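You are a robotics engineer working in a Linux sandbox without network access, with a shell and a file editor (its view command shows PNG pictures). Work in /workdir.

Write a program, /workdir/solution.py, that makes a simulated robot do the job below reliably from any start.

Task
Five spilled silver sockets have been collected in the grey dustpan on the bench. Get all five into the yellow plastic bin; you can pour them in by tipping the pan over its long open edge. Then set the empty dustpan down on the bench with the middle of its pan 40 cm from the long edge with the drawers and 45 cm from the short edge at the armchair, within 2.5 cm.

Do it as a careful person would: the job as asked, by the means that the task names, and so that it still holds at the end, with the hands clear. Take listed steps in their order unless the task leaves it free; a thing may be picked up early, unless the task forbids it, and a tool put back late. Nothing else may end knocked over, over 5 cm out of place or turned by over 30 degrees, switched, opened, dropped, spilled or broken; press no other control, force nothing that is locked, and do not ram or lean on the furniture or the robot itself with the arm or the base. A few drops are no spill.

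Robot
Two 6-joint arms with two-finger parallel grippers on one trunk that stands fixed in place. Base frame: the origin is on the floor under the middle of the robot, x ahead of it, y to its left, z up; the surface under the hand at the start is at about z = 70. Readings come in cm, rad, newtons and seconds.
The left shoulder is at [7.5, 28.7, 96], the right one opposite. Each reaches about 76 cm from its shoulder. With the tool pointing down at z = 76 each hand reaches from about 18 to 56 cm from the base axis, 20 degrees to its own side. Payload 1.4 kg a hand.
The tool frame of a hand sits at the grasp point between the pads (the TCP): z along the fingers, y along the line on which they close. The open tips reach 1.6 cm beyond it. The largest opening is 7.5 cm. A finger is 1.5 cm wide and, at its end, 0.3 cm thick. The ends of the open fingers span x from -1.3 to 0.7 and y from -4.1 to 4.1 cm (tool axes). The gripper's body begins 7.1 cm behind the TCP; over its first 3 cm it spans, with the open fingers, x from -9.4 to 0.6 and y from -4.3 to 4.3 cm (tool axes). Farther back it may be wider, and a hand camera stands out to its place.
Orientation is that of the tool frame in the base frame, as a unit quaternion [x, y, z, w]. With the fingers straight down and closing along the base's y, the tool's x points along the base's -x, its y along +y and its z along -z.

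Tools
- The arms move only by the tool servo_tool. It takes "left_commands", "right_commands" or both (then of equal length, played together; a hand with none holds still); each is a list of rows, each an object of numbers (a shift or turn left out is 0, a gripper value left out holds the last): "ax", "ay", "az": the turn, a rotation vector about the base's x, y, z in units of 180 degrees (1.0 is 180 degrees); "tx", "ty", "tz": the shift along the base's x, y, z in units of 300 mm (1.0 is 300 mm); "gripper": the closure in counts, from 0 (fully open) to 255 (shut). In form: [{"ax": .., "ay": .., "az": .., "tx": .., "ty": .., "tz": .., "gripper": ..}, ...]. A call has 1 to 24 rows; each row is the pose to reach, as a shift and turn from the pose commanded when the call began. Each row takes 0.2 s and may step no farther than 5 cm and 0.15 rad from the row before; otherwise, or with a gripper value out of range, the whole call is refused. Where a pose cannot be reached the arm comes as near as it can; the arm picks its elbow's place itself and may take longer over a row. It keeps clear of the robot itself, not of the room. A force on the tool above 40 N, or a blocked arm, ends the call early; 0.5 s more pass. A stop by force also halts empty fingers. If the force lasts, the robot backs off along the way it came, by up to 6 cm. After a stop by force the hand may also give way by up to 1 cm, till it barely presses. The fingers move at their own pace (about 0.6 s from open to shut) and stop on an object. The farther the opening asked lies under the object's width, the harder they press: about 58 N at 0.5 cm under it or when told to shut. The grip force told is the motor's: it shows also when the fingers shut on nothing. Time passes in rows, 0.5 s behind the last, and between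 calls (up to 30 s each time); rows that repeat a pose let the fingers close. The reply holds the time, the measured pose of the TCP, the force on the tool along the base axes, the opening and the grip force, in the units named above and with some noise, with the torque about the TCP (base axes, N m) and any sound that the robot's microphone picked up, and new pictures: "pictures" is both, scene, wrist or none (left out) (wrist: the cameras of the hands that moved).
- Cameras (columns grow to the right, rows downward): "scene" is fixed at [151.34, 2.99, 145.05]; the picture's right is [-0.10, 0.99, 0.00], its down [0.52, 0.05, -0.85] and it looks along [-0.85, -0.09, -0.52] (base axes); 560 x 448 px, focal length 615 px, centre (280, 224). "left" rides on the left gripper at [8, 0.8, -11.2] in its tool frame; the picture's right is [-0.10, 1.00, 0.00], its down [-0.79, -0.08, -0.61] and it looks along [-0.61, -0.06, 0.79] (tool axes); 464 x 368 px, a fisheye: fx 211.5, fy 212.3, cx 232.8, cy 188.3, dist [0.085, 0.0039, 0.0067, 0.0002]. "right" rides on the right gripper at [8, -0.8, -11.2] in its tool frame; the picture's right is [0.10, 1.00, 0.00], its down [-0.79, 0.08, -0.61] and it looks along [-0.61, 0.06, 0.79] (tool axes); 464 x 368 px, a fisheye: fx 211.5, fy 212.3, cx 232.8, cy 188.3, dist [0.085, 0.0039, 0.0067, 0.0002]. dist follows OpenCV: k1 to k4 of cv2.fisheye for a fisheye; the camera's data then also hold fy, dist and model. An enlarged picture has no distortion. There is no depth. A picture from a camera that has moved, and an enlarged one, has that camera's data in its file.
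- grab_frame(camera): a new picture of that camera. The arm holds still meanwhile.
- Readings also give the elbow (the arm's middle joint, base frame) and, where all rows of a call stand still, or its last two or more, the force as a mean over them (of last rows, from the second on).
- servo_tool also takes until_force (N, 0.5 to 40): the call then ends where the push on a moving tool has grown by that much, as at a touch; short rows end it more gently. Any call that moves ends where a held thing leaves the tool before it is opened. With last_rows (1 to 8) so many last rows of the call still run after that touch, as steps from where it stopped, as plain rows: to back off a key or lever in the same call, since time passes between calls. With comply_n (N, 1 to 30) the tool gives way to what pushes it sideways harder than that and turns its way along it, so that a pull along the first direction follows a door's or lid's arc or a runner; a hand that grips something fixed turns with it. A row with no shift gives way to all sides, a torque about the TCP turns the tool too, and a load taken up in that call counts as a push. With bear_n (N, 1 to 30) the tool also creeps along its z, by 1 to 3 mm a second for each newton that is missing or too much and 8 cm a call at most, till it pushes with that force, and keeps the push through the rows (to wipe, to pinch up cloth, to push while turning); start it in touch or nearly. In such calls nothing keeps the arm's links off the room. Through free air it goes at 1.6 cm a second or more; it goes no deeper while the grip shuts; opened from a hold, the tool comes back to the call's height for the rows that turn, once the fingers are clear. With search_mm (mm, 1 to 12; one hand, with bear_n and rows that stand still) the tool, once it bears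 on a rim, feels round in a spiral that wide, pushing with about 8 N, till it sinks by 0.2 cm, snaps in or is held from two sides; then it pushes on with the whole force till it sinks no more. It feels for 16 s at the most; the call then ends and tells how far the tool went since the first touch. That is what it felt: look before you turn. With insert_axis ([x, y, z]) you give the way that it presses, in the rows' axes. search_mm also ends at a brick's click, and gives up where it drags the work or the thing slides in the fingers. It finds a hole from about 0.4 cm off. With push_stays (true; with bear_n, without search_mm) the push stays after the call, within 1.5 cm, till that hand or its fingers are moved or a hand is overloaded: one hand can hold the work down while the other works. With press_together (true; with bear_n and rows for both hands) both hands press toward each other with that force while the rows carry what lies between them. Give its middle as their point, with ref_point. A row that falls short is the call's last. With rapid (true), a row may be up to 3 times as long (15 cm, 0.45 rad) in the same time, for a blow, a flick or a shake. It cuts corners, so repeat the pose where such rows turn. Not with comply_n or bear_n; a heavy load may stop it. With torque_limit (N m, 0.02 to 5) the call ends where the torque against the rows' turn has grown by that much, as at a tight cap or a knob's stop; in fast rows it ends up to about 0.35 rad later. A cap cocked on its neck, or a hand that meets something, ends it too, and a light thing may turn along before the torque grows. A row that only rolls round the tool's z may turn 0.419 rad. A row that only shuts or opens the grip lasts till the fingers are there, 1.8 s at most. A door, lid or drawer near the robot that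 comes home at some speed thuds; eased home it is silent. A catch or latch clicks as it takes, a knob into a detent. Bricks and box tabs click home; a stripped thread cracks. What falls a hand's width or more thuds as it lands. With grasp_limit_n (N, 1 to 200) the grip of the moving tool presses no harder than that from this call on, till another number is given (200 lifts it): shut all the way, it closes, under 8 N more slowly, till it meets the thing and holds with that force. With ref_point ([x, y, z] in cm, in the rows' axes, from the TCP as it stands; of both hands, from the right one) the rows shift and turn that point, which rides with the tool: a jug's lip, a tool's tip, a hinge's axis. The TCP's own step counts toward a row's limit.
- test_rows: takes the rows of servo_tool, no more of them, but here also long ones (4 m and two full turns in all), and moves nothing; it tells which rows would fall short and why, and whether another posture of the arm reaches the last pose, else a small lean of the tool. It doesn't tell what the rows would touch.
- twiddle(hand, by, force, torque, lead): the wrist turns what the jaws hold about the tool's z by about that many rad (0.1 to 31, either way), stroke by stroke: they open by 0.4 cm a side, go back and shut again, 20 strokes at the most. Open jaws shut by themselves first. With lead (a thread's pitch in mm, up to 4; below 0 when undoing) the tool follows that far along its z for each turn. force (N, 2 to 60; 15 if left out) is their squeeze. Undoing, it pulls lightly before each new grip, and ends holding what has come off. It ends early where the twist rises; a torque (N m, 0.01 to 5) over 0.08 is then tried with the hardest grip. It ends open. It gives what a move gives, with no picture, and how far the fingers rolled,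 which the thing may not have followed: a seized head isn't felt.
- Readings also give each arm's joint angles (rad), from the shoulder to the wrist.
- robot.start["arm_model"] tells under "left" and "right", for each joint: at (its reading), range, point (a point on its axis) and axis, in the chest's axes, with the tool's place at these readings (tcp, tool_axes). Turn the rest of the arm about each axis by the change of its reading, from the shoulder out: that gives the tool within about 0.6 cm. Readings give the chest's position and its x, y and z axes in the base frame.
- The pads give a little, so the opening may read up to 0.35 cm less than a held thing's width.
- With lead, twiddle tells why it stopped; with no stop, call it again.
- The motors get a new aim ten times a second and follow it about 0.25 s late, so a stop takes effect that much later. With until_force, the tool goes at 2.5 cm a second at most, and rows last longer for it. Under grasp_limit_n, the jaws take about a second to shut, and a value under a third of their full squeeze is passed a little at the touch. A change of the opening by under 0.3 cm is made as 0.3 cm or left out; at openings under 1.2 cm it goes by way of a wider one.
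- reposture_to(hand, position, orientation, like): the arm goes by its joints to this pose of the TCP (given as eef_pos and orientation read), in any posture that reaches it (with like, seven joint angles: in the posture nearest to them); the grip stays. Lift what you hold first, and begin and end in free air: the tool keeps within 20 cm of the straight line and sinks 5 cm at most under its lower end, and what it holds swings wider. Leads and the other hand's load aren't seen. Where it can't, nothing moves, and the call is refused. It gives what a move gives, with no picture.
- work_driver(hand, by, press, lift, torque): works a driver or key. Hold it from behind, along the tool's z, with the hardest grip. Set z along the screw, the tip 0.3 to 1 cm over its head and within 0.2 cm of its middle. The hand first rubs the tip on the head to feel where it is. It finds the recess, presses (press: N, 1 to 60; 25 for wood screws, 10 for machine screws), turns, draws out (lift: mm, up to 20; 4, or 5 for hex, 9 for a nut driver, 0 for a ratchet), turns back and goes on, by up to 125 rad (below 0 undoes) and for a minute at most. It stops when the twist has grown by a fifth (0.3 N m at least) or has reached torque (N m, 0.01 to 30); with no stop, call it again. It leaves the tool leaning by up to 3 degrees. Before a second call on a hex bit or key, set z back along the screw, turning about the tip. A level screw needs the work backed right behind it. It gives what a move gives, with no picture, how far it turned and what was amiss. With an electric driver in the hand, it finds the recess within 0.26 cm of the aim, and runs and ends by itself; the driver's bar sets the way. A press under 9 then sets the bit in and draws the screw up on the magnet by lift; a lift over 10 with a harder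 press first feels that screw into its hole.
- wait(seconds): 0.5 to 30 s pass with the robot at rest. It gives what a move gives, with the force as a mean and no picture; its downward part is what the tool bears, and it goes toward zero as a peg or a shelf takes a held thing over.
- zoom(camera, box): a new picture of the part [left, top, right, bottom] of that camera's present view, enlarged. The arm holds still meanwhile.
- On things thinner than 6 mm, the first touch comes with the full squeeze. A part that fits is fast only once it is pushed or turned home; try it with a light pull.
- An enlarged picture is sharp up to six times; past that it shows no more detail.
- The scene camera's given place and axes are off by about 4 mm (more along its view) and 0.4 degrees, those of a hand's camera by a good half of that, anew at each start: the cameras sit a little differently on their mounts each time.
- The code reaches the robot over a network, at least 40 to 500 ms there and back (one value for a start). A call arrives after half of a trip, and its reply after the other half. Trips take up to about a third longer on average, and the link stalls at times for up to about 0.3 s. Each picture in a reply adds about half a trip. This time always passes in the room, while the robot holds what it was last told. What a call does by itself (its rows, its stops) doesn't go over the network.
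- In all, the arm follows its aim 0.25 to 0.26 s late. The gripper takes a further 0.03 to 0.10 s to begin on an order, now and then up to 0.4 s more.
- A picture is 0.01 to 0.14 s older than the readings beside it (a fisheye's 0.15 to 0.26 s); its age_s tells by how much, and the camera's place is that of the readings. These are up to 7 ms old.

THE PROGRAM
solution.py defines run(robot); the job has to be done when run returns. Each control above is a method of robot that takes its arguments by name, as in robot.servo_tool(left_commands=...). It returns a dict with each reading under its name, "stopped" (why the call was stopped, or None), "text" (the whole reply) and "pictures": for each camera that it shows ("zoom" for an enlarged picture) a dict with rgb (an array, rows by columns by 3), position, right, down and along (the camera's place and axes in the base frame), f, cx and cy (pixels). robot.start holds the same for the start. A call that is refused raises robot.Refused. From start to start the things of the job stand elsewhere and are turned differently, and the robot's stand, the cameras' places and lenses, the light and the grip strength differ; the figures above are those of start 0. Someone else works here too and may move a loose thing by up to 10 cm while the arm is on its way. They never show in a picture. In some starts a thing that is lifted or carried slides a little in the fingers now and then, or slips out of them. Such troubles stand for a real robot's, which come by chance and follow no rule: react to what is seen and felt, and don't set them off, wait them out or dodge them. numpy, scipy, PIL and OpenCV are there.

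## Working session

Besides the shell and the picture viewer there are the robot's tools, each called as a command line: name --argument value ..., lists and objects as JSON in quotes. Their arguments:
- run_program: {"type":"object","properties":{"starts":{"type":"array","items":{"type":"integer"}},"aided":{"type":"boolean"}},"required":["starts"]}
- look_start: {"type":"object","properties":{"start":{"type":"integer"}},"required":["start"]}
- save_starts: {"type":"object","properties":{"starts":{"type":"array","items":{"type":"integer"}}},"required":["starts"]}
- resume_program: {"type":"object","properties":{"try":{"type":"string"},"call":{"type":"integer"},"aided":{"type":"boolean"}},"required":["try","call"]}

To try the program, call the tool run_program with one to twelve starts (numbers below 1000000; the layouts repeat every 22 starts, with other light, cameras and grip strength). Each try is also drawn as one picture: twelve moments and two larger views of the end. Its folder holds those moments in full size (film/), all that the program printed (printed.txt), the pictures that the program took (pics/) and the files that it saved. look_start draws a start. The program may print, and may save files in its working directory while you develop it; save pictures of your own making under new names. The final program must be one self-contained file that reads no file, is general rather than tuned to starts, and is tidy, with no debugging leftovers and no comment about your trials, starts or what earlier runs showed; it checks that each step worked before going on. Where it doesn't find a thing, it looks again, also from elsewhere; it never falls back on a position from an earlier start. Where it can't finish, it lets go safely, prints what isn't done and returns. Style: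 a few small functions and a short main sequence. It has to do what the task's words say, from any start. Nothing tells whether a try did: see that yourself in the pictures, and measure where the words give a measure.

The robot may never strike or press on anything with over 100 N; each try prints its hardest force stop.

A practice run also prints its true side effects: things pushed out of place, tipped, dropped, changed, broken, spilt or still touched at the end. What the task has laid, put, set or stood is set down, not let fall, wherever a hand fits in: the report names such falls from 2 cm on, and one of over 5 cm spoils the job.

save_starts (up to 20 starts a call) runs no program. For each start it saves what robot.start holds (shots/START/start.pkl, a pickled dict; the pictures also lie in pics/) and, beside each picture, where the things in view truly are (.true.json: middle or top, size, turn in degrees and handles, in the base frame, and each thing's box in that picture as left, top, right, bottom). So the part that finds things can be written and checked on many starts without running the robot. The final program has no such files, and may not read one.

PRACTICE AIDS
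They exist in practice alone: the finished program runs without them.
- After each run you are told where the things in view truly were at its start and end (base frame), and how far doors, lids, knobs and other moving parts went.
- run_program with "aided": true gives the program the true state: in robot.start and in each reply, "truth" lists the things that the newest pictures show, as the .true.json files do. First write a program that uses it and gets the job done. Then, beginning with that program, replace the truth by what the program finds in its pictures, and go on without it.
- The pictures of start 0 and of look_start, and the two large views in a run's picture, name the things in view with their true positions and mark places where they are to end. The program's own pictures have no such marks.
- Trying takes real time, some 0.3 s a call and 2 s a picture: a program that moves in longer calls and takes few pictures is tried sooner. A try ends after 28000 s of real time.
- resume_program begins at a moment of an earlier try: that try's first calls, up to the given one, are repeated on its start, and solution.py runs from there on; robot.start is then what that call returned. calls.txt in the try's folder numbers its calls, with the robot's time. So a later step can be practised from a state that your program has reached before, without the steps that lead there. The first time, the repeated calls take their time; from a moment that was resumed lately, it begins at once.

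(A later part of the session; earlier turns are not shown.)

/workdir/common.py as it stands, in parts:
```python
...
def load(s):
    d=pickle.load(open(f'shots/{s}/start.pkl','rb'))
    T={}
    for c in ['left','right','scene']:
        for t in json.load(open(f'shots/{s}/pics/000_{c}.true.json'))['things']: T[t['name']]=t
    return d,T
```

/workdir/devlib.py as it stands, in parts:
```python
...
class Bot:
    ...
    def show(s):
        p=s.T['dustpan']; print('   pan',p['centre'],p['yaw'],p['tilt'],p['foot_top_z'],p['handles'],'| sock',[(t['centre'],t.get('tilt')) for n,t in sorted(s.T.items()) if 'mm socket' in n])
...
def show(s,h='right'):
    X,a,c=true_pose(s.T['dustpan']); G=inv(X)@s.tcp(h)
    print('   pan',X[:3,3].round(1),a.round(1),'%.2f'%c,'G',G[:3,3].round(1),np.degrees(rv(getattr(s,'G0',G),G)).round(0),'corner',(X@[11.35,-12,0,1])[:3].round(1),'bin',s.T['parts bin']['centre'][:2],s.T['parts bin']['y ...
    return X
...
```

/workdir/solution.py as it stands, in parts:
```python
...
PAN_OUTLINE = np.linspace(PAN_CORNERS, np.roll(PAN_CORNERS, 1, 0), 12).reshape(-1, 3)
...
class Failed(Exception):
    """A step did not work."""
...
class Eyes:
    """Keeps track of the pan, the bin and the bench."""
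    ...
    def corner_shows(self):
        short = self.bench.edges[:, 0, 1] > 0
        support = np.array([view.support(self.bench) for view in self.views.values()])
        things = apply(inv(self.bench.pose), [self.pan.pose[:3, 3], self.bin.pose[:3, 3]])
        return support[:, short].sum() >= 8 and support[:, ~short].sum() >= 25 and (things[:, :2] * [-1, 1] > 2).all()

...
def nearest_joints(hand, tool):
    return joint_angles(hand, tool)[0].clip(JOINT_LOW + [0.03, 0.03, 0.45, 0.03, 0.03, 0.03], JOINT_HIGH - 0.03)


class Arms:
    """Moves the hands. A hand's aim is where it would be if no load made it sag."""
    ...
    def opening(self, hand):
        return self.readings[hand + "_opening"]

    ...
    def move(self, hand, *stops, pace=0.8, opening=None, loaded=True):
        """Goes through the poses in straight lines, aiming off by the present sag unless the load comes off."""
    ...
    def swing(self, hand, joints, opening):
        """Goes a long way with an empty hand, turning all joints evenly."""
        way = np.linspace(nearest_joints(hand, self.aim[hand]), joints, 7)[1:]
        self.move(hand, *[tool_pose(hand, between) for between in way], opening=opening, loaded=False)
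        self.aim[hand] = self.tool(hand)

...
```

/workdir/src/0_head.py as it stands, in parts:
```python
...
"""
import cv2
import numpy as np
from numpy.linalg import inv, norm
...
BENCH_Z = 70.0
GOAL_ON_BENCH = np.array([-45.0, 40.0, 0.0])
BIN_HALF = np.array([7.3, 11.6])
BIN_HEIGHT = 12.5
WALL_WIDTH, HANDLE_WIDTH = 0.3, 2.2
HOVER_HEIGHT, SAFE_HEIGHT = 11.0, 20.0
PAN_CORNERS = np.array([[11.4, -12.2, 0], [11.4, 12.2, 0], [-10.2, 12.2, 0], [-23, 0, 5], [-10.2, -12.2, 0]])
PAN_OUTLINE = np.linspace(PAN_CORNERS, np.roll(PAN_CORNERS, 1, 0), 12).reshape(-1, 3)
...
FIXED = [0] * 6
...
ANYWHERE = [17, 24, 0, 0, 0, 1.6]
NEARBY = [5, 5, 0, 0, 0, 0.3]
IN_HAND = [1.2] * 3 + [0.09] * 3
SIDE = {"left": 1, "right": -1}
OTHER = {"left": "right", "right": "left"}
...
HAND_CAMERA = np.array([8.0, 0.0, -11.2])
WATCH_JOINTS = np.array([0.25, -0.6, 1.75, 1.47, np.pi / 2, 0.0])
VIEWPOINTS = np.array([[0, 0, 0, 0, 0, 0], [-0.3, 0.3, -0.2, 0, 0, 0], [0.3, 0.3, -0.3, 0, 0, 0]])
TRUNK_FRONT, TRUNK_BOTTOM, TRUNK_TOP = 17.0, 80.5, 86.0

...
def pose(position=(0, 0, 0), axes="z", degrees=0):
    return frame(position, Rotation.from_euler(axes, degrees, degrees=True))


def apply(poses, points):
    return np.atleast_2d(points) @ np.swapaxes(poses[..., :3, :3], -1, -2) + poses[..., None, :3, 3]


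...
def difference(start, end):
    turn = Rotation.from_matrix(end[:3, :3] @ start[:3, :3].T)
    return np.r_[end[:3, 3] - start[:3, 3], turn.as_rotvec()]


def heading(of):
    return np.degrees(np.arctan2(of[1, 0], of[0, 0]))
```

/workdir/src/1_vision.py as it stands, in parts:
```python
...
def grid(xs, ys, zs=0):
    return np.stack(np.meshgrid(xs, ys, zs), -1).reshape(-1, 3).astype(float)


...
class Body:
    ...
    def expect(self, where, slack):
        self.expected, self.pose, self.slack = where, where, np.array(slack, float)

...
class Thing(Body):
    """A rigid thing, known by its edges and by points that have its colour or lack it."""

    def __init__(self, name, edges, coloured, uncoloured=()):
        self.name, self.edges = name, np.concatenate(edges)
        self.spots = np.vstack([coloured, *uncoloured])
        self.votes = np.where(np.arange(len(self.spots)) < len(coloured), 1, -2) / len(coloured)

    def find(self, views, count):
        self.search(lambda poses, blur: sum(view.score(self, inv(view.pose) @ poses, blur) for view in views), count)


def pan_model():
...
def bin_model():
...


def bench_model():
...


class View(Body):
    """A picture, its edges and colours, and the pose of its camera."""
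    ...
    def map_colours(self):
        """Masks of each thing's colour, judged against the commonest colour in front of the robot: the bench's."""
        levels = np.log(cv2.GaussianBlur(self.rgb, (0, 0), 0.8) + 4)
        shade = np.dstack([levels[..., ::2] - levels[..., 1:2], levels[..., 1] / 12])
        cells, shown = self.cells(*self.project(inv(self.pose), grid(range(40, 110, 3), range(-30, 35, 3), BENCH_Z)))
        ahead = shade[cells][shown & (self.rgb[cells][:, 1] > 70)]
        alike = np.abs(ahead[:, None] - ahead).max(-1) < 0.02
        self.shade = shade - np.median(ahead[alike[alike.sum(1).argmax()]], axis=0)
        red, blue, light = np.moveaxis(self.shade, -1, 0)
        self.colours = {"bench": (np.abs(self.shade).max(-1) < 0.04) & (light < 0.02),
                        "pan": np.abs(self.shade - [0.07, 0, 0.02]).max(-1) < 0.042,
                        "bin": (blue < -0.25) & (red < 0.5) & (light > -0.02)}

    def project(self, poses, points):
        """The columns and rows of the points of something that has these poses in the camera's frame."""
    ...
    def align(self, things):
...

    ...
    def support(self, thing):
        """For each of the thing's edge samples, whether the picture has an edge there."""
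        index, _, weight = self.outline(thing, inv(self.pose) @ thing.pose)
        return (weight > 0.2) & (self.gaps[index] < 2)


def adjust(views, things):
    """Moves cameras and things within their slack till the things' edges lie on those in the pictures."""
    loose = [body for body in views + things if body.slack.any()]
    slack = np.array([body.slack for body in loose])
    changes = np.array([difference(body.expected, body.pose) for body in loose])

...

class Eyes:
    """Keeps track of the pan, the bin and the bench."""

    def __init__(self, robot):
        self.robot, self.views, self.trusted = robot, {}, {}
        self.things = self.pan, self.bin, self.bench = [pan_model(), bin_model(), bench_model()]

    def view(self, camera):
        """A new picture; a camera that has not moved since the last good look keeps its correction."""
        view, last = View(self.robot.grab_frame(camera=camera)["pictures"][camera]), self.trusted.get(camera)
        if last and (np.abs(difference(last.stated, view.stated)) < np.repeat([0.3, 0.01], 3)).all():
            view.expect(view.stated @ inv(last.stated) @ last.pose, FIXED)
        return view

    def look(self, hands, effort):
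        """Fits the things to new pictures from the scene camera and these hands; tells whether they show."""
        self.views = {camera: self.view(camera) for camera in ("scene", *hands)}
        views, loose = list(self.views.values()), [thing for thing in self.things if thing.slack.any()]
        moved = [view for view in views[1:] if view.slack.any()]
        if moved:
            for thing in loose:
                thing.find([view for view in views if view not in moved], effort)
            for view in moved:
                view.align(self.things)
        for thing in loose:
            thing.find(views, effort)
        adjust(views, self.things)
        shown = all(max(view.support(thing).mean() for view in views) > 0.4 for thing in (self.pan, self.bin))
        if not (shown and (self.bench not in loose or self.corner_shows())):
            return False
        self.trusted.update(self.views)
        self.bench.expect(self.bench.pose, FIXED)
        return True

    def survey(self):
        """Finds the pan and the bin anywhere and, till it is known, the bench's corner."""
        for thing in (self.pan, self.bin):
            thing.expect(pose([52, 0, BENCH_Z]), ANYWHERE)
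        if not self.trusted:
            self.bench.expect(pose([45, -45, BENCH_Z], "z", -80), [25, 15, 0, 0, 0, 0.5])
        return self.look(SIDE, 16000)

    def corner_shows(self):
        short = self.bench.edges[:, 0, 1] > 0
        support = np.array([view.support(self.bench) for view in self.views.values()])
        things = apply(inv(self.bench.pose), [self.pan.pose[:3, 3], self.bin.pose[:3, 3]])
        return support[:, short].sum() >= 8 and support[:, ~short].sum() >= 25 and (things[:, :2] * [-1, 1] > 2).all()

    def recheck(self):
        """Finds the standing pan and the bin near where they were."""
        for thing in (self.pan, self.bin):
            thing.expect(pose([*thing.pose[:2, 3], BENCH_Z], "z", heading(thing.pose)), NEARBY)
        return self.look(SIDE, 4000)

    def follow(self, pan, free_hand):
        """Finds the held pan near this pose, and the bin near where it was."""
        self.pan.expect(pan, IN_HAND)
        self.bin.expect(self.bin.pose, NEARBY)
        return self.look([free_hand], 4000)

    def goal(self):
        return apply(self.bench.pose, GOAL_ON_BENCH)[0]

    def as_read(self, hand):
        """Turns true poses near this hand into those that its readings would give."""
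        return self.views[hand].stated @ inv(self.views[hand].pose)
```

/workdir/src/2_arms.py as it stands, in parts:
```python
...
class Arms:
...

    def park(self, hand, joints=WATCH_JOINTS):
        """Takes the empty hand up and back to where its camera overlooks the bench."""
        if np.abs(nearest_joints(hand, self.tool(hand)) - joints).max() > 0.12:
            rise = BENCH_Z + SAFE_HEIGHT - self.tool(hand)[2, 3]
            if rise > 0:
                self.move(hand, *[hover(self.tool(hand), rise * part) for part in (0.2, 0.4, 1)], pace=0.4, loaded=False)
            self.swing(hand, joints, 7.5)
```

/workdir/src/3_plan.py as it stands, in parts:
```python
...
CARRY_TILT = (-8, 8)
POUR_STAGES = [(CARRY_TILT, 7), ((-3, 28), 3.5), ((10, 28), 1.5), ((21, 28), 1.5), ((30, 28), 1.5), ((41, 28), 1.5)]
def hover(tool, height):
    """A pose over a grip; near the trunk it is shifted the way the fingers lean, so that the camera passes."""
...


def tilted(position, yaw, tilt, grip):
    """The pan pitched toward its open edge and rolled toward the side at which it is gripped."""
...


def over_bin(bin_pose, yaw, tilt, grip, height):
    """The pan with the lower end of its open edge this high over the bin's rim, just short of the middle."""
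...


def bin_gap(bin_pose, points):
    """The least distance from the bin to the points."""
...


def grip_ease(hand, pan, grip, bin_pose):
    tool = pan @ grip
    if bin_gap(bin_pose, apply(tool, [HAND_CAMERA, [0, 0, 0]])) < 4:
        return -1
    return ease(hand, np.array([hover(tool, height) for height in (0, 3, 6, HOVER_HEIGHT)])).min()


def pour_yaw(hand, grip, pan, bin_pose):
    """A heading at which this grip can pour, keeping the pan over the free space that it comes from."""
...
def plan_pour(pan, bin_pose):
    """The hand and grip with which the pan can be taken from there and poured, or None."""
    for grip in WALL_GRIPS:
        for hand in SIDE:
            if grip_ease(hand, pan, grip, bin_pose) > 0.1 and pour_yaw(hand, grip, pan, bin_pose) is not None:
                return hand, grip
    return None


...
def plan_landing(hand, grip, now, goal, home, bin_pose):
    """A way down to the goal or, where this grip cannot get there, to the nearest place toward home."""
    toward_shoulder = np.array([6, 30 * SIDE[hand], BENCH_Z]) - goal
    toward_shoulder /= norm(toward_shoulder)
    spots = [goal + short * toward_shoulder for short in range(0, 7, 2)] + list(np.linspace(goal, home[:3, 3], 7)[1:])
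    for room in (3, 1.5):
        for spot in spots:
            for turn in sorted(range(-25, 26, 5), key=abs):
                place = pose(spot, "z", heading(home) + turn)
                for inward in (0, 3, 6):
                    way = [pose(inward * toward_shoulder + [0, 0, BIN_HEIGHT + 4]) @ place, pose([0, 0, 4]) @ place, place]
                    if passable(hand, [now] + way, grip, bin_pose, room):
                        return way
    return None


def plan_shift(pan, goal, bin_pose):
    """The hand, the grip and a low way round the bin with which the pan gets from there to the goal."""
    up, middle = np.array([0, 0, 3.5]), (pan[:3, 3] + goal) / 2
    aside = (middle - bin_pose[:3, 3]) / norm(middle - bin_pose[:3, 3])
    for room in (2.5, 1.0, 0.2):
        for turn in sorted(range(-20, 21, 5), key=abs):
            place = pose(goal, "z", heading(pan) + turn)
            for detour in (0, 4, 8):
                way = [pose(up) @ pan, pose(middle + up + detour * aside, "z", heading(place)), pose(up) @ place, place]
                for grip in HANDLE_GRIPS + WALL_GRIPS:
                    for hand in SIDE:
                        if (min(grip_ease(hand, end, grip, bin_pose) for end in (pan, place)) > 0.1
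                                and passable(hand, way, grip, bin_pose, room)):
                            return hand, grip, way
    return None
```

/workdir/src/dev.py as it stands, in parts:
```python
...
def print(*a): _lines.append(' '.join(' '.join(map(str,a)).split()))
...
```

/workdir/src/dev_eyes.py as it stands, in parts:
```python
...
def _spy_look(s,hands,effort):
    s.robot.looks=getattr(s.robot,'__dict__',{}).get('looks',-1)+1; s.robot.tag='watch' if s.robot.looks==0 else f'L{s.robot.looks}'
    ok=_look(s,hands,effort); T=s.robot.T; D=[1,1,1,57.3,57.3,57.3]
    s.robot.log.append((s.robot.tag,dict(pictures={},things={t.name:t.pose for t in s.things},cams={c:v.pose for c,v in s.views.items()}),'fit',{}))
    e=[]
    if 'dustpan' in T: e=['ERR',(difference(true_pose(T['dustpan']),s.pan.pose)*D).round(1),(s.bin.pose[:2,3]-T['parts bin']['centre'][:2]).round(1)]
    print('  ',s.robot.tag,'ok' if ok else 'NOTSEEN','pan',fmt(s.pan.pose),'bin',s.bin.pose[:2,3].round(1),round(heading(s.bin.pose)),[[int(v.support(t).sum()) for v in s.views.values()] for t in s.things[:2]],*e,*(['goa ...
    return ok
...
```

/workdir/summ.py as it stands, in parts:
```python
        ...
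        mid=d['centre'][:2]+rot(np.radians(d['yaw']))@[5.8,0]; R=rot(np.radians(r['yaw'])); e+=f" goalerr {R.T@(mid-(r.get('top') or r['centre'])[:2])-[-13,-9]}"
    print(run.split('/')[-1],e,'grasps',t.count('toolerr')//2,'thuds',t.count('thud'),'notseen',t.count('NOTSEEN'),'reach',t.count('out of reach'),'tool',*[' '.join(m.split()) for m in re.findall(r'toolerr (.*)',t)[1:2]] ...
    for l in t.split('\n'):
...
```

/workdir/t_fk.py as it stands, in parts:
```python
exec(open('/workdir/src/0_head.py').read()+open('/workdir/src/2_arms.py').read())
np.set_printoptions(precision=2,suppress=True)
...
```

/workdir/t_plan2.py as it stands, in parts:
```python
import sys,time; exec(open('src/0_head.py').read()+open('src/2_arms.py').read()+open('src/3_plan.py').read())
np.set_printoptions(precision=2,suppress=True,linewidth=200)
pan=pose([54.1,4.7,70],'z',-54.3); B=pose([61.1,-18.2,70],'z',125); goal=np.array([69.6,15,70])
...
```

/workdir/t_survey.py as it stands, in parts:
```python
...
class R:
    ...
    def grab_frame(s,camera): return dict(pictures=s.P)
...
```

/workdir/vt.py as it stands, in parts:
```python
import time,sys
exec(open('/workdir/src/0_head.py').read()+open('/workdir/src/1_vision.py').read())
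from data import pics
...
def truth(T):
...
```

View /workdir/pics/m0.png

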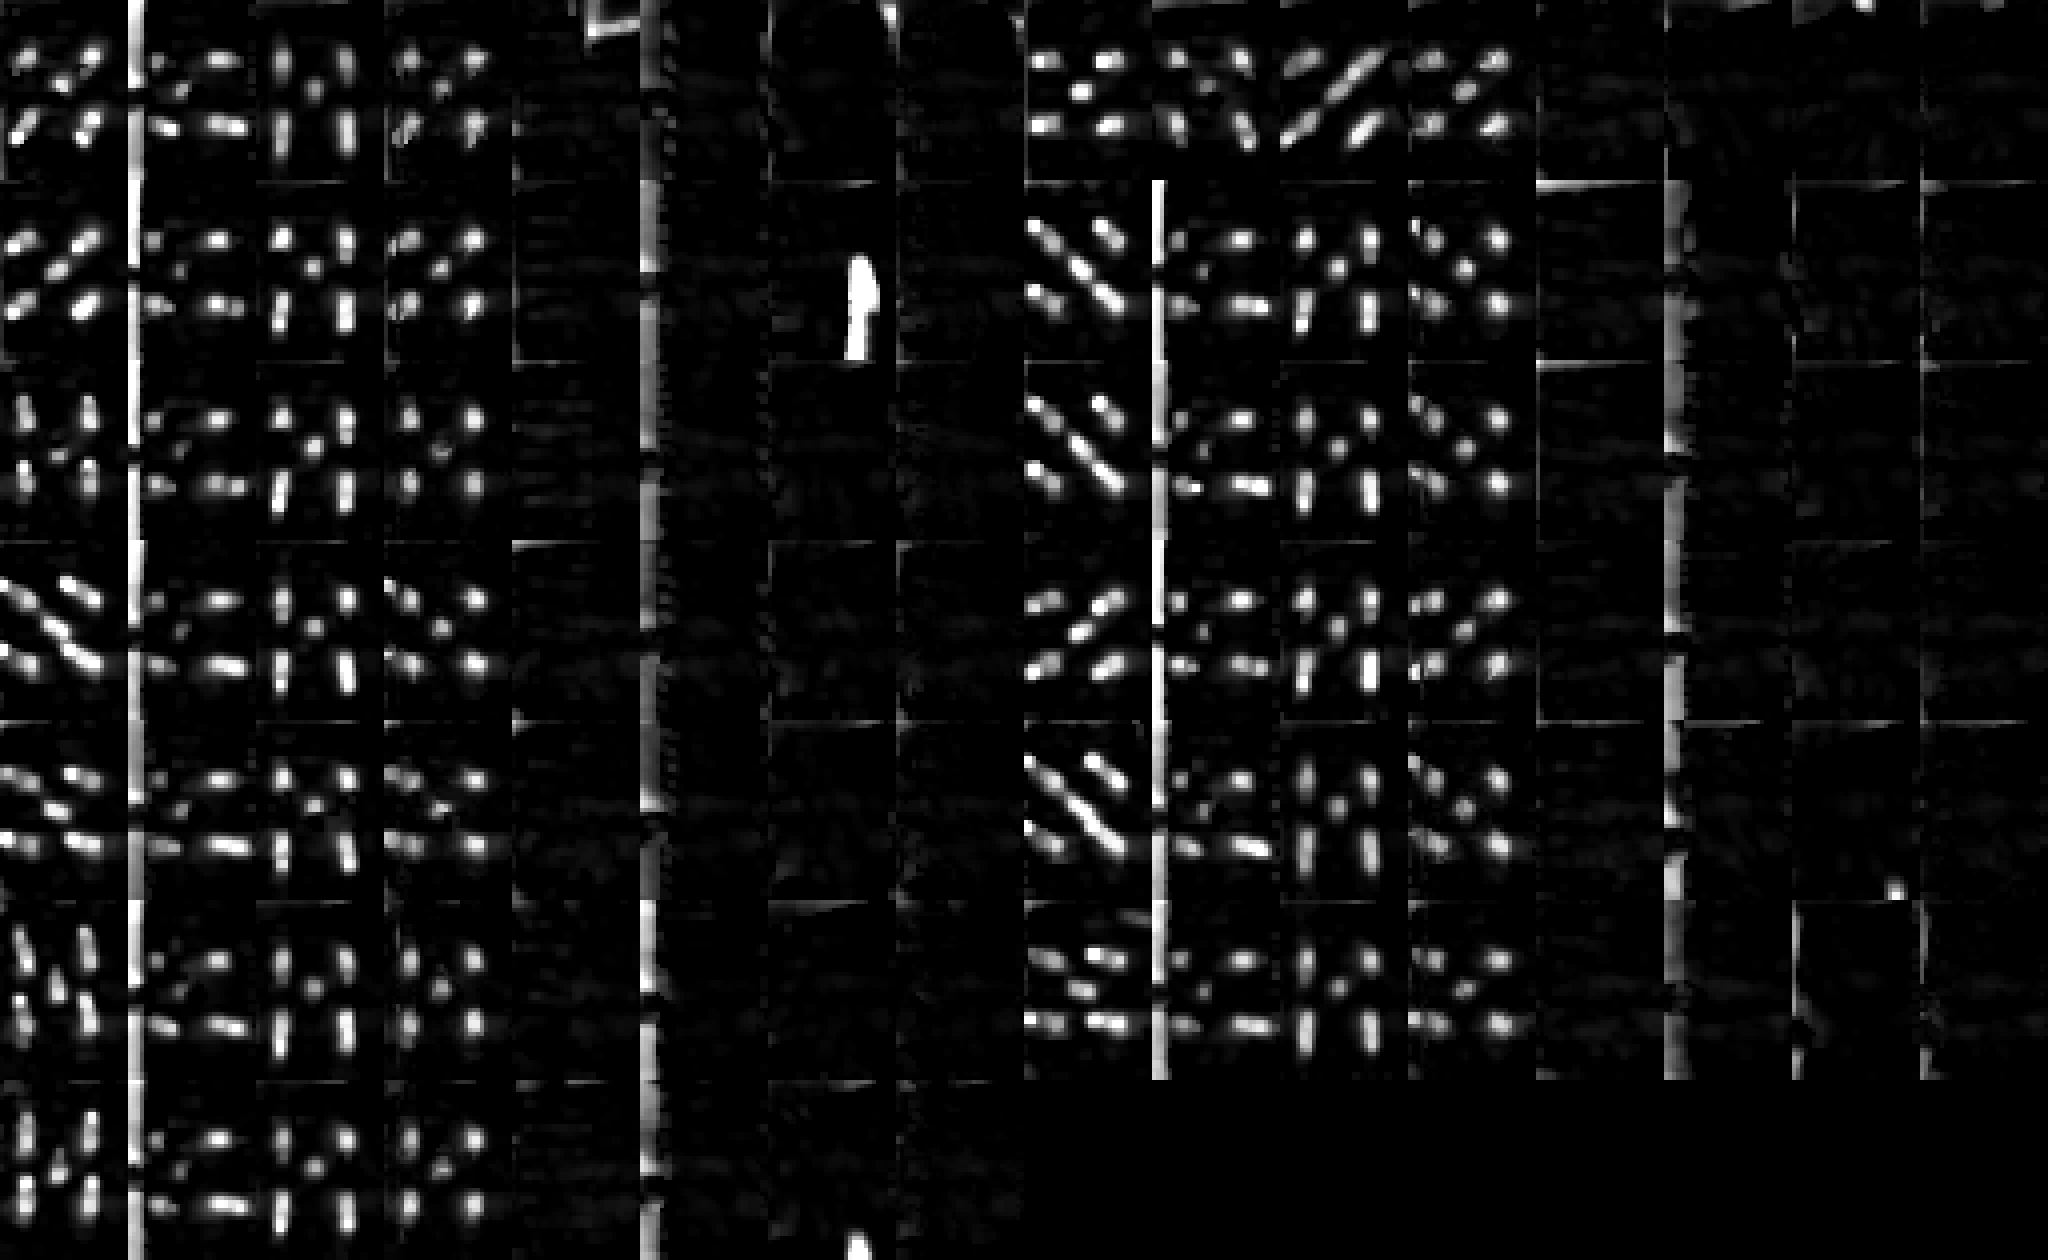

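```bash
cd /workdir && cp -r src src_bak1 && python3 - <<'E'
import re
def sub(f,a,b,n=1):
    s=open(f).read(); assert a in s,(f,a); open(f,'w').write(s.replace(a,b) if n==0 else s.replace(a,b,n))
H,V,A,P='src/0_head.py','src/1_vision.py','src/2_arms.py','src/3_plan.py'
sub(H,'''WATCH_JOINTS = np.array([0.25, -0.6, 1.75, 1.47, np.pi / 2, 0.0])
VIEWPOINTS = np.array([[0, 0, 0, 0, 0, 0], [-0.3, 0.3, -0.2, 0, 0, 0], [0.3, 0.3, -0.3, 0, 0, 0]])
''','''VIEWPOINTS = [{"left": [0.25, -0.6, 1.75, 1.47, 1.57, 0], "right": [0.25, -0.6, 1.75, 1.47, 1.57, 0]},
              {"left": [0.55, -0.3, 1.45, 1.47, 1.57, 0], "right": [-0.3, 0.3, 1.05, 1.47, 1.57, -0.8]},
              {"left": [0.0, -0.6, 1.85, 1.47, 1.57, 0], "right": [0.55, -0.1, 1.35, 1.47, 1.57, 0.3]}]
''')
sub(V,'''    """A rigid thing, known by its edges and by points that have its colour or lack it."""

    def __init__(self, name, edges, coloured, uncoloured=()):
        self.name, self.edges = name, np.concatenate(edges)
''','''    """A rigid thing, known by its edges and by points that have its colour or lack it."""

    def __init__(self, name, edges, coloured, uncoloured=()):
        self.name, self.edges = name, np.concatenate(edges)
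''')
sub(V,'''        self.shade = shade - np.median(ahead[alike[alike.sum(1).argmax()]], axis=0)
        red, blue, light = np.moveaxis(self.shade, -1, 0)
        self.colours = {"bench": (np.abs(self.shade).max(-1) < 0.04) & (light < 0.02),
                        "pan": np.abs(self.shade - [0.07, 0, 0.02]).max(-1) < 0.042,
''','''        shade -= np.median(ahead[alike[alike.sum(1).argmax()]], axis=0)
        red, blue, light = np.moveaxis(shade, -1, 0)
        self.colours = {"bench": (np.abs(shade).max(-1) < 0.04) & (light < 0.02),
                        "pan": np.abs(shade - [0.07, 0, 0.02]).max(-1) < 0.042,
''')
sub(V,'''        return (weight > 0.2) & (self.gaps[index] < 2)
''','''        return (weight > 0.2) & (self.gaps[index] < 2)

    def dark_spots(self, surface, xs, ys):
        """How much darker than its surroundings each point of a grid just over the surface is."""
        cells, _ = self.cells(*self.project(inv(self.pose) @ surface, grid(xs, ys, 1)))
        light = np.log(self.rgb[cells][:, 1] + 4).reshape(len(ys), len(xs))
        return ndimage.grey_opening(ndimage.black_tophat(ndimage.gaussian_filter(light, 0.7), 9), 2)
''')
s=open(V).read(); s=s[:s.index('class Eyes')]+'''class Eyes:
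    """Keeps track of the pan, the bin and the bench."""

    def __init__(self, robot):
        self.robot, self.views, self.trusted = robot, {}, {}
        self.things = self.pan, self.bin, self.bench = [pan_model(), bin_model(), bench_model()]

    def view(self, camera):
        """A new picture; a camera that has not moved since the last good look keeps its correction."""
        view, last = View(self.robot.grab_frame(camera=camera)["pictures"][camera]), self.trusted.get(camera)
        if last:
            view.pose = view.stated @ inv(last.stated) @ last.pose
            if (np.abs(difference(last.stated, view.stated)) < np.repeat([0.3, 0.01], 3)).all():
                view.expect(view.pose, FIXED)
        return view

    def look(self, hands, effort):
        """Fits the things to new pictures from the scene camera and these hands; tells whether all of them show."""
        self.views = {camera: self.view(camera) for camera in ("scene", *hands)}
        views, loose = list(self.views.values()), [thing for thing in self.things if thing.slack.any()]
        moved = [view for view in views[1:] if view.slack.any()]
        if moved:
            for thing in loose:
                thing.find([view for view in views if view not in moved], effort)
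            for view in moved:
                view.align(self.things)
        for thing in loose:
            thing.find(views, effort)
        adjust(views, self.things)
        unseen = [thing for thing in loose if not self.shows(thing)]
        for thing in unseen:
            thing.pose = thing.expected
        if not unseen:
            self.trusted.update(self.views)
            self.bench.expect(self.bench.pose, FIXED)
        return not unseen

    def shows(self, thing):
        """Whether the pictures have enough of the thing's edges; of the bench, both edges at its corner."""
        support = np.array([view.support(thing) for view in self.views.values()])
        if thing is self.bench:
            short = thing.edges[:, 0, 1] > 0
            return support[1:, short].sum(1).max() >= 8 and support[:, ~short].sum() >= 25
        return support.mean(1).max() > (0.45 if thing is self.pan else 0.35)

    def survey(self):
        """Finds the pan and the bin anywhere and, till it is known, the bench's corner."""
        for thing in (self.pan, self.bin):
            thing.expect(pose([52, 0, BENCH_Z]), ANYWHERE)
        if not self.trusted:
            self.bench.expect(pose([45, -45, BENCH_Z], "z", -80), [25, 15, 0, 0, 0, 0.5])
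        return self.look(SIDE, 16000)

    def recheck(self):
        """Finds the standing pan and the bin near where they were."""
        for thing in (self.pan, self.bin):
            thing.expect(standing(thing.pose), NEARBY)
        return self.look(SIDE, 4000)

    def follow(self, pan, free_hand):
        """The held pan's pose: as seen near this one or, if it is hidden, this one."""
        self.pan.expect(pan, IN_HAND)
        self.bin.expect(self.bin.pose, NEARBY)
        self.look([free_hand], 4000)
        return self.pan.pose

    def pan_is_empty(self):
        """Whether no two cameras see a dark spot at the same place on the pan's floor."""
        xs, ys = np.arange(-12, 10, 0.5), np.arange(-14.25, 14.5, 0.5)
        spots = np.median([view.dark_spots(self.pan.pose, xs, ys) for view in self.views.values()], axis=0)
        return spots[8:-8, 8:-8].max() < 0.2

    def goal(self):
        return apply(self.bench.pose, GOAL_ON_BENCH)[0]

    def as_read(self, hand):
        """Turns true poses near this hand into those that its readings would give."""
        return self.views[hand].stated @ inv(self.views[hand].pose)


'''
open(V,'w').write(s)
sub(H,'''def heading(of):
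    return np.degrees(np.arctan2(of[1, 0], of[0, 0]))
''','''def heading(of):
    return np.degrees(np.arctan2(of[1, 0], of[0, 0]))


def standing(over):
    """The level pose on the bench under this one."""
    return pose([*over[:2, 3], BENCH_Z], "z", heading(over))
''')
sub(A,'def park(self, hand, joints=WATCH_JOINTS)','def park(self, hand, joints)')
E
tail -c 200 src/0_head.py | cat -A | tail -8; head -5 src/1_vision.py | cat -A; head -3 src/2_arms.py; tail -c 100 src/2_arms.py | cat -A; cat t_plan2.py
```

```text
    return np.degrees(np.arctan2(of[1, 0], of[0, 0]))$
$
$
def standing(over):$
    """The level pose on the bench under this one."""$
    return pose([*over[:2, 3], BENCH_Z], "z", heading(over))$
$
$
$
$
# ---------------------------------------------------------------- seeing$
$
def grid(xs, ys, zs=0):$
# ---------------------------------------------------------------- arms

def tool_pose(hand, joints):
part) for part in (0.2, 0.4, 1)], pace=0.4, loaded=False)$
            self.swing(hand, joints, 7.5)$
import sys,time; exec(open('src/0_head.py').read()+open('src/2_arms.py').read()+open('src/3_plan.py').read())
np.set_printoptions(precision=2,suppress=True,linewidth=200)
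pan=pose([54.1,4.7,70],'z',-54.3); B=pose([61.1,-18.2,70],'z',125); goal=np.array([69.6,15,70])
print(bin_gap(B,apply(pan,PAN_OUTLINE)))
for p in (pan,pose(goal,'z',-54),pose(goal,'z',-35)):
    print(np.array([[grip_ease(h,p,g,B) for g in HANDLE_GRIPS+WALL_GRIPS] for h in SIDE]),bin_gap(B,apply(p,PAN_OUTLINE)))
print(plan_shift(pan,goal,B) is None)
for q in ([-.3,.5,.95,1.47,np.pi/2,.9],[-.3,.5,.95,1.47,np.pi/2,-.9]):
    t=tool_pose('right',q); print(t[:3,3],apply(t,HAND_CAMERA),t[:3,:3]@[-.61,0,.79],ease('right',t))
```

```bash
cd /workdir && python3 - <<'E'
def sub(f,a,b,n=1):
    s=open(f).read(); assert a in s,(f,a); open(f,'w').write(s.replace(a,b,n))
P='src/3_plan.py'
sub(P,''' and poured, or None."""''',''' and poured."""''')
sub(P,'''                return hand, grip
    return None''','''                return hand, grip
    raise Failed("no hand can take the dustpan from where it is and pour")''')
sub(P,'''                        return way
    return None''','''                        return way
    raise Failed("there is no free way down for the dustpan")''')
sub(P,'''                            return hand, grip, way
    return None''','''                            return hand, grip, way
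    raise Failed("no hand can take the dustpan from where it is to the asked place")''')
E
cat > build.sh <<'E'
#!/bin/bash
cd /workdir/src
python3 - $1 <<'P'
import sys,glob
files=sorted(glob.glob('[0-9]_*.py'))+({'dev':['dev.py','dev_eyes.py'],'exp':['exp.py','dev.py','dev_eyes.py'],'final':[]}[sys.argv[1]])
open('../solution.py','w').write('\n\n\n'.join(open(f).read().strip('\n') for f in files)+'\n')
P
E
cat > t_plan3.py <<'E'
exec(open('/workdir/vt.py').read()); exec(open('src/2_arms.py').read()+'\n'+open('src/3_plan.py').read())
rng=np.random.default_rng(int(sys.argv[2])); from collections import Counter; C=Counter(); t0=time.time()
for it in range(int(sys.argv[1])):
    s=rng.integers(22); d,T=load(s); G=truth(T); pan,B,bench=G['pan'],G['bin'],G['bench']; goal=apply(bench,GOAL_ON_BENCH)[0]
    a=rng.uniform(0,6.28); r=rng.uniform(4,10); D=pose([r*np.cos(a),r*np.sin(a),0]); which=rng.choice(['pan','bin']); turn=pose(degrees=rng.uniform(-15,15))
    if which=='pan': pan=D@pan@turn
    else: B=D@B@turn
    if bin_gap(B,apply(pan,PAN_OUTLINE))<1 or apply(inv(bench)@pan,PAN_OUTLINE)[:,1].min()<0 or apply(inv(bench)@B,grid([-7,7],[-11,11]))[:,1].min()<0: continue
    msg='ok'
    try:
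        hand,grip=plan_pour(pan,B); yaw=pour_yaw(hand,grip,pan,B)
        try: place=plan_landing(hand,grip,over_bin(B,yaw,(0,0),grip,7),goal,pan,B)[-1]
        except Failed: place=pan; msg='home'
        if norm(place[:3,3]-goal)>1: plan_shift(place,goal,B); msg+='+shift'
    except Failed as e: msg=str(e)[-14:]; print(s,which,(inv(bench)[:2,:2]@D[:2,3]).round(1),round(heading(turn)),'pan',pan[:2,3].round(),'bin',B[:2,3].round(),msg,'gap at goal',bin_gap(B,apply(pose(goal,'z',heading(G['pan'])),PAN_OUTLINE)).round(1))
    C[which,msg]+=1
print(sorted(C.items()),time.time()-t0)
E
python3 t_plan3.py 300 0; grep -n -B3 -A3 "missed" runs/013_start52/log.txt | cut -c1-230
```

```text
2 pan [-6.4  3.9] 2 pan [39. 13.] bin [ 59. -19.] it is and pour gap at goal 5.0
11 bin [0.7 6.7] -3 pan [48.  6.] bin [66. -9.] he asked place gap at goal 0.0
6 pan [-7.  1.] -2 pan [37. 11.] bin [ 60. -21.] it is and pour gap at goal 6.9
2 bin [-5.2  7. ] -10 pan [41.  6.] bin [ 60. -11.] he asked place gap at goal 0.0
17 bin [-4.2  8.9] 5 pan [48.  6.] bin [ 66. -10.] he asked place gap at goal 0.0
12 pan [-4.  -3.2] 14 pan [36.  6.] bin [ 58. -24.] it is and pour gap at goal 12.4
1 pan [-3.4 -3.9] 8 pan [36.  5.] bin [ 62. -23.] it is and pour gap at goal 10.4
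1 pan [-5.3  0.6] -7 pan [38. 10.] bin [ 62. -23.] it is and pour gap at goal 10.4
20 pan [-7.3 -2.5] -4 pan [38.  6.] bin [ 62. -20.] it is and pour gap at goal 2.4
20 bin [-3.   3.8] 7 pan [45.  2.] bin [ 63. -15.] he asked place gap at goal 0.0
8 bin [-2.   7.9] -4 pan [45.  2.] bin [ 63. -16.] he asked place gap at goal 1.2
10 pan [-6.1 -4.4] 8 pan [37.  3.] bin [ 62. -24.] it is and pour gap at goal 7.9
11 bin [2.6 8.2] -11 pan [48.  6.] bin [68. -9.] he asked place gap at goal 0.0
16 pan [-5.  -0.3] -4 pan [37.  9.] bin [ 58. -19.] it is and pour gap at goal 4.9
[((np.str_('bin'), 'he asked place'), 6), ((np.str_('bin'), 'home+shift'), 2), ((np.str_('bin'), 'ok'), 43), ((np.str_('bin'), 'ok+shift'), 29), ((np.str_('pan'), 'it is and pour'), 8), ((np.str_('pan'), 'ok'), 40), ((np.str_('pan'), 'ok+shift'), 3)] 15.277905941009521
53-#74 left 5 t 153.7 [53.1 19.8 73.6] F [0 0 2] open 6.4
54-#75 left 3 t 155.6 [53. 19.7 73.5] F [0 1 1] open 0.0
55-#76 left 3 t 157.4 [52.9 19.8 73.4] F [-1 0 2] open 6.44
56:Trouble: the fingers missed the dustpan
57-#77 left 10 t 160.3 [53. 20. 88.8] F [ 0 0 -2] open 6.44
58-#78 left 13 t 163.8 [ 21.4 26.3 110.1] F [1 2 4] open 7.44
59-L19 ok pan [66.7 0.3 70. ][-41.9 0. 0. ] bin [ 59.3 -22.7] -136 [[88, 81, 48], [60, 64, 71]] ERR [-0.2 0.5 0. 0. 0. 0.1] [-0. 0.7]
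```

```bash
cd /workdir && python3 - <<'E'
def sub(f,a,b,n=1):
    s=open(f).read(); assert a in s,(f,a); open(f,'w').write(s.replace(a,b,n))
P='src/3_plan.py'
sub(P,''' and poured."""''',''' and poured, or None."""''')
sub(P,'''    raise Failed("no hand can take the dustpan from where it is and pour")''','''    return None''')
sub(P,'''    for room in (2.5, 1.0, 0.2):
        for turn in sorted(range(-20, 21, 5), key=abs):''','''    for room, most in ((2.5, 20), (1.0, 20), (0.2, 45)):
        for turn in sorted(range(-most, most + 1, 5), key=abs):''')
sub('t_plan3.py','''        hand,grip=plan_pour''','''        if plan_pour(pan,B) is None:
            h,g,w=plan_shift(pan,(2*pan[:3,3]+goal)/3,B); pan=w[-1]; print('relay',h,g[:3,3],pan[:2,3])
        hand,grip=plan_pour''')
E
python3 t_plan3.py 700 0
```

```text
relay left [-15.5   0.    4.3] [47.36 13.31]
11 bin [0.7 6.7] -3 pan [48.  6.] bin [66. -9.] he asked place gap at goal 0.0
relay left [-15.5   0.    4.3] [45.7  12.24]
17 bin [-4.2  8.9] 5 pan [48.  6.] bin [ 66. -10.] he asked place gap at goal 0.0
relay left [-10.1   7.    2.5] [45.17  8.88]
relay left [-10.1   7.    2.5] [45.11  8.25]
relay left [-15.5   0.    4.3] [46.36 11.31]
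relay left [-15.5   0.    4.3] [47.49  7.23]
relay left [-10.1   7.    2.5] [47.18  5.72]
11 bin [2.6 8.2] -11 pan [48.  6.] bin [68. -9.] he asked place gap at goal 0.0
relay left [-15.5   0.    4.3] [46.08 10.74]
relay left [-15.5   0.    4.3] [48.29  8.82]
relay left [-15.5   0.    4.3] [46.11 11.18]
relay left [-15.5   0.    4.3] [47.61 13.55]
3 bin [-4.4  6.7] -9 pan [45.  2.] bin [ 60. -13.] he asked place gap at goal 0.0
6 pan [-8.9  1.5] -1 pan [36. 13.] bin [ 60. -21.] he asked place gap at goal 6.9
relay left [-15.5   0.    4.3] [45.47 10.39]
relay left [-15.5   0.    4.3] [46.98 10.71]
relay left [-15.5   0.    4.3] [49.04  8.58]
20 bin [-0.9  8.5] 8 pan [45.  2.] bin [ 68. -14.] he asked place gap at goal 0.0
20 pan [-9.6  0.7] 4 pan [38.  9.] bin [ 62. -20.] he asked place gap at goal 2.4
relay left [-15.5   0.    4.3] [48.45 12.01]
relay left [-15.5   0.    4.3] [44.85  9.46]
relay left [-15.5   0.    4.3] [44.88  9.16]
relay left [-15.5   0.    4.3] [46.57 11.19]
6 pan [-6.7 -4.2] -5 pan [33.  7.] bin [ 60. -21.] he asked place gap at goal 6.9
relay left [-15.5   0.    4.3] [47.67  9.17]
relay left [-10.1   7.    2.5] [47.76  8.  ]
20 bin [-3.4  5.6] 8 pan [45.  2.] bin [ 64. -14.] he asked place gap at goal 0.0
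relay left [-15.5   0.    4.3] [48.46  7.34]
relay left [-15.5   0.    4.3] [47.72  6.09]
relay left [-10.1   7.    2.5] [48.27  6.24]
20 bin [-0.2  9.7] 0 pan [45.  2.] bin [ 69. -13.] he asked place gap at goal 0.0
12 pan [-9.3 -1.9] 10 pan [33. 11.] bin [ 58. -24.] he asked place gap at goal 12.4
16 pan [-4.8  1. ] 12 pan [38. 10.] bin [ 58. -19.] he asked place gap at goal 4.9
relay left [-15.5   0.    4.3] [49.06  4.93]
[((np.str_('bin'), 'he asked place'), 7), ((np.str_('bin'), 'home+shift'), 2), ((np.str_('bin'), 'ok'), 108), ((np.str_('bin'), 'ok+shift'), 56), ((np.str_('pan'), 'he asked place'), 5), ((np.str_('pan'), 'home+shift'), 1), ((np.str_('pan'), 'ok'), 113), ((np.str_('pan'), 'ok+shift'), 17)] 44.70407819747925
```

```bash
cd /workdir && cat > src/4_steps.py <<'E'
# ---------------------------------------------------------------- holding the pan

def has_moved(before, after):
    return norm(apply(before, PAN_CORNERS) - apply(after, PAN_CORNERS), axis=1).max() > 2.5


class Hold:
    """The pan in one hand: entering takes it, and leaving sets it down."""

    def __init__(self, arms, eyes, hand, grip):
        self.arms, self.eyes, self.hand, self.grip = arms, eyes, hand, grip
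        self.home = self.target = eyes.pan.pose
        self.width = WALL_WIDTH if abs(grip[1, 3]) > 1 else HANDLE_WIDTH

    def __enter__(self):
        """Goes down to the grip in stages, correcting by the cameras after each, and shuts on the pan."""
        arms, eyes, hand, bin_before = self.arms, self.eyes, self.hand, self.eyes.bin.pose
        arms.swing(hand, nearest_joints(hand, hover(self.home @ self.grip, SAFE_HEIGHT)), self.width + PLAY)
        to_reading = np.eye(4)
        for heights in APPROACH:
            arms.move(hand, *[to_reading @ hover(eyes.pan.pose @ self.grip, height) for height in heights], pace=0.3)
            if not eyes.recheck() or has_moved(self.home, eyes.pan.pose) or has_moved(bin_before, eyes.bin.pose):
                raise Failed("the dustpan or the bin is no longer seen where it was")
            to_reading = eyes.as_read(hand)
        self.tool = inv(eyes.pan.pose) @ arms.tool(hand)
        arms.grip(hand, 0)
        if not self.holding():
            arms.grip(hand, self.width + PLAY)
            raise Failed("the fingers missed the dustpan")
        return self

    def __exit__(self, trouble, *_):
        """Lets the bench take the weight and opens; after a trouble the pan first goes back to where it stood."""
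        try:
            if trouble and self.holding():
                self.land([self.raised(self.target[2, 3] - BENCH_Z + 3), self.raised(5), self.home])
        finally:
            if self.holding():
                with suppress(Failed):
                    self.arms.move(self.hand, pose([0, 0, -0.3]) @ standing(self.target) @ self.tool, pace=0.15, loaded=False)
            self.arms.grip(self.hand, self.width + PLAY)

    def holding(self):
        return 0.4 * self.width < self.arms.opening(self.hand) < self.width + 0.5

    def raised(self, height):
        """The pan this high over where it stood, tilted back so that nothing rolls out."""
        position = (hover(self.home @ self.grip, height) @ inv(self.grip))[:3, 3]
        return tilted(position, heading(self.home), CARRY_TILT, self.grip)

    def carry(self, *pans, pace):
        """Takes the pan through these poses, sees how it now sits in the fingers and tells how far off it is."""
        self.arms.move(self.hand, *[pan @ self.tool for pan in pans], pace=pace)
        if not self.holding():
            raise Failed("the dustpan slipped out of the fingers")
        tool = self.arms.tool(self.hand)
        pan = self.eyes.follow(tool @ inv(self.tool), OTHER[self.hand])
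        self.tool, self.target = inv(pan) @ tool, pans[-1]
        return norm(pan[:2, 3] - self.target[:2, 3])

    def land(self, way):
        """Follows the way to just over its end on the bench."""
        for stop in way[:-1]:
            self.carry(stop, pace=0.35)
        self.carry(pose([0, 0, 1]) @ way[-1], pace=0.15)

    def pour(self):
        """Lifts the pan, tips it stage by stage over one end of its open edge into the bin, and levels it."""
        for height in (5, 7, SAFE_HEIGHT):
            self.carry(self.raised(height), pace=0.2)
        bin_, grip = self.eyes.bin, self.grip
        yaw = pour_yaw(self.hand, grip, self.home, bin_.pose)
        if yaw is None:
            raise Failed("the bin is out of reach with this grip")
        for tilt, height in POUR_STAGES:
            if not any(self.carry(over_bin(bin_.pose, yaw, tilt, grip, height), pace=0.2) < 2.5 for _ in range(4)):
                raise Failed("the dustpan does not get over the bin")
        self.carry(*[over_bin(bin_.pose, yaw, tilt, grip, 7) for tilt in ((20, 20), (0, 0))], pace=0.5)


# ---------------------------------------------------------------- the job

class Job:
    """The steps, and which of them is due by what the cameras show."""

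    def __init__(self, robot):
        self.arms, self.eyes, self.pours = Arms(robot), Eyes(robot), 0
        self.emptied = self.placed = False

    def look_round(self):
        """Takes both hands clear, finds the things, from other viewpoints if need be, and sees what is done."""
        arms, eyes = self.arms, self.eyes
        for viewpoint in VIEWPOINTS:
            for hand in sorted(SIDE, key=lambda hand: arms.tool(hand)[2, 3]):
                arms.park(hand, viewpoint[hand])
            if (eyes.trusted and eyes.recheck()) or eyes.survey():
                self.emptied = self.pours > 0 and eyes.pan_is_empty()
                self.placed = norm(eyes.pan.pose[:3, 3] - eyes.goal()) < TOLERANCE
                return
        raise Failed("the dustpan, the bin or the bench's corner is not to be seen")

    def next_step(self):
        eyes = self.eyes
        if self.emptied or self.pours == MOST_POURS:
            self.shift_pan(eyes.goal())
        elif plan := plan_pour(eyes.pan.pose, eyes.bin.pose):
            self.empty_pan(*plan)
        else:
            self.shift_pan((2 * eyes.pan.pose[:3, 3] + eyes.goal()) / 3)

    def empty_pan(self, hand, grip):
        with Hold(self.arms, self.eyes, hand, grip) as hold:
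            hold.pour()
            self.pours += 1
            hold.land(plan_landing(hand, grip, hold.target, self.eyes.goal(), hold.home, self.eyes.bin.pose))

    def shift_pan(self, place):
        hand, grip, way = plan_shift(self.eyes.pan.pose, place, self.eyes.bin.pose)
        with Hold(self.arms, self.eyes, hand, grip) as hold:
            hold.land(way)


def run(robot):
    job = Job(robot)
    for steps_left in range(MOST_STEPS, -1, -1):
        try:
            job.look_round()
            if (job.emptied and job.placed) or not steps_left:
                break
            job.next_step()
        except (Failed, robot.Refused) as trouble:
            print("Trouble:", trouble)
    print("The dustpan is emptied over the bin." if job.emptied else "Not done: the sockets are not all in the bin.")
    print("The dustpan is at the asked place." if job.placed else "Not done: the dustpan is not at the asked place.")
E
python3 - <<'E'
def sub(f,a,b,n=1):
    s=open(f).read(); assert a in s,(f,a); open(f,'w').write(s.replace(a,b,n))
H='/workdir/src/0_head.py'
sub(H,'''import cv2
''','''from contextlib import suppress

import cv2
''')
sub(H,'''WALL_WIDTH, HANDLE_WIDTH = 0.3, 2.2
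HOVER_HEIGHT, SAFE_HEIGHT = 11.0, 20.0
''','''WALL_WIDTH, HANDLE_WIDTH, PLAY = 0.3, 2.2, 4.2
SAFE_HEIGHT, APPROACH = 20.0, [(15, 11), (7, 5.5), (3, 0)]
''')
sub(H,'''BIN_HALF =''','''TOLERANCE, MOST_STEPS, MOST_POURS = 1.0, 8, 3
BIN_HALF =''')
sub('/workdir/src/3_plan.py','for height in (0, 3, 6, HOVER_HEIGHT)','for height in np.ravel(APPROACH)')
sub('/workdir/src/dev_eyes.py',",'corner',s.corner_shows()]",",'corner',[int(v.support(s.bench)[-15:].sum()) for v in s.views.values()]]")
sub('/workdir/summ.py',"t.count('toolerr')//2","t.count('toolerr')//3")
E
cat >> src/dev_eyes.py <<'E'
_empty=Eyes.pan_is_empty
def _spy_empty(s):
    xs, ys = np.arange(-12, 10, 0.5), np.arange(-14.25, 14.5, 0.5)
    print('L99 spots',np.median([view.dark_spots(s.pan.pose, xs, ys) for view in s.views.values()], axis=0)[8:-8,8:-8].max().round(2)); return _empty(s)
Eyes.pan_is_empty=_spy_empty
E
cat > src/exp.py <<'E'
_job=run
def main(robot):
    def tour(name,arms):
        for i,vp in list(enumerate(VIEWPOINTS))[::-1]:
            for h in SIDE: arms.park(h,vp[h])
            robot.tag=f'{name}{i}'
            if i:
                for c in ('scene','left','right'): robot.grab_frame(camera=c)
        robot.start=arms.readings
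    tour('pre',Arms(robot)); _job(robot)
    robot.start=robot.wait(seconds=.5); tour('post',Arms(robot))
E
./build.sh exp && python3 -c "import ast;ast.parse(open('solution.py').read())" && python3 --version
```

```text
Python 3.13.15
```

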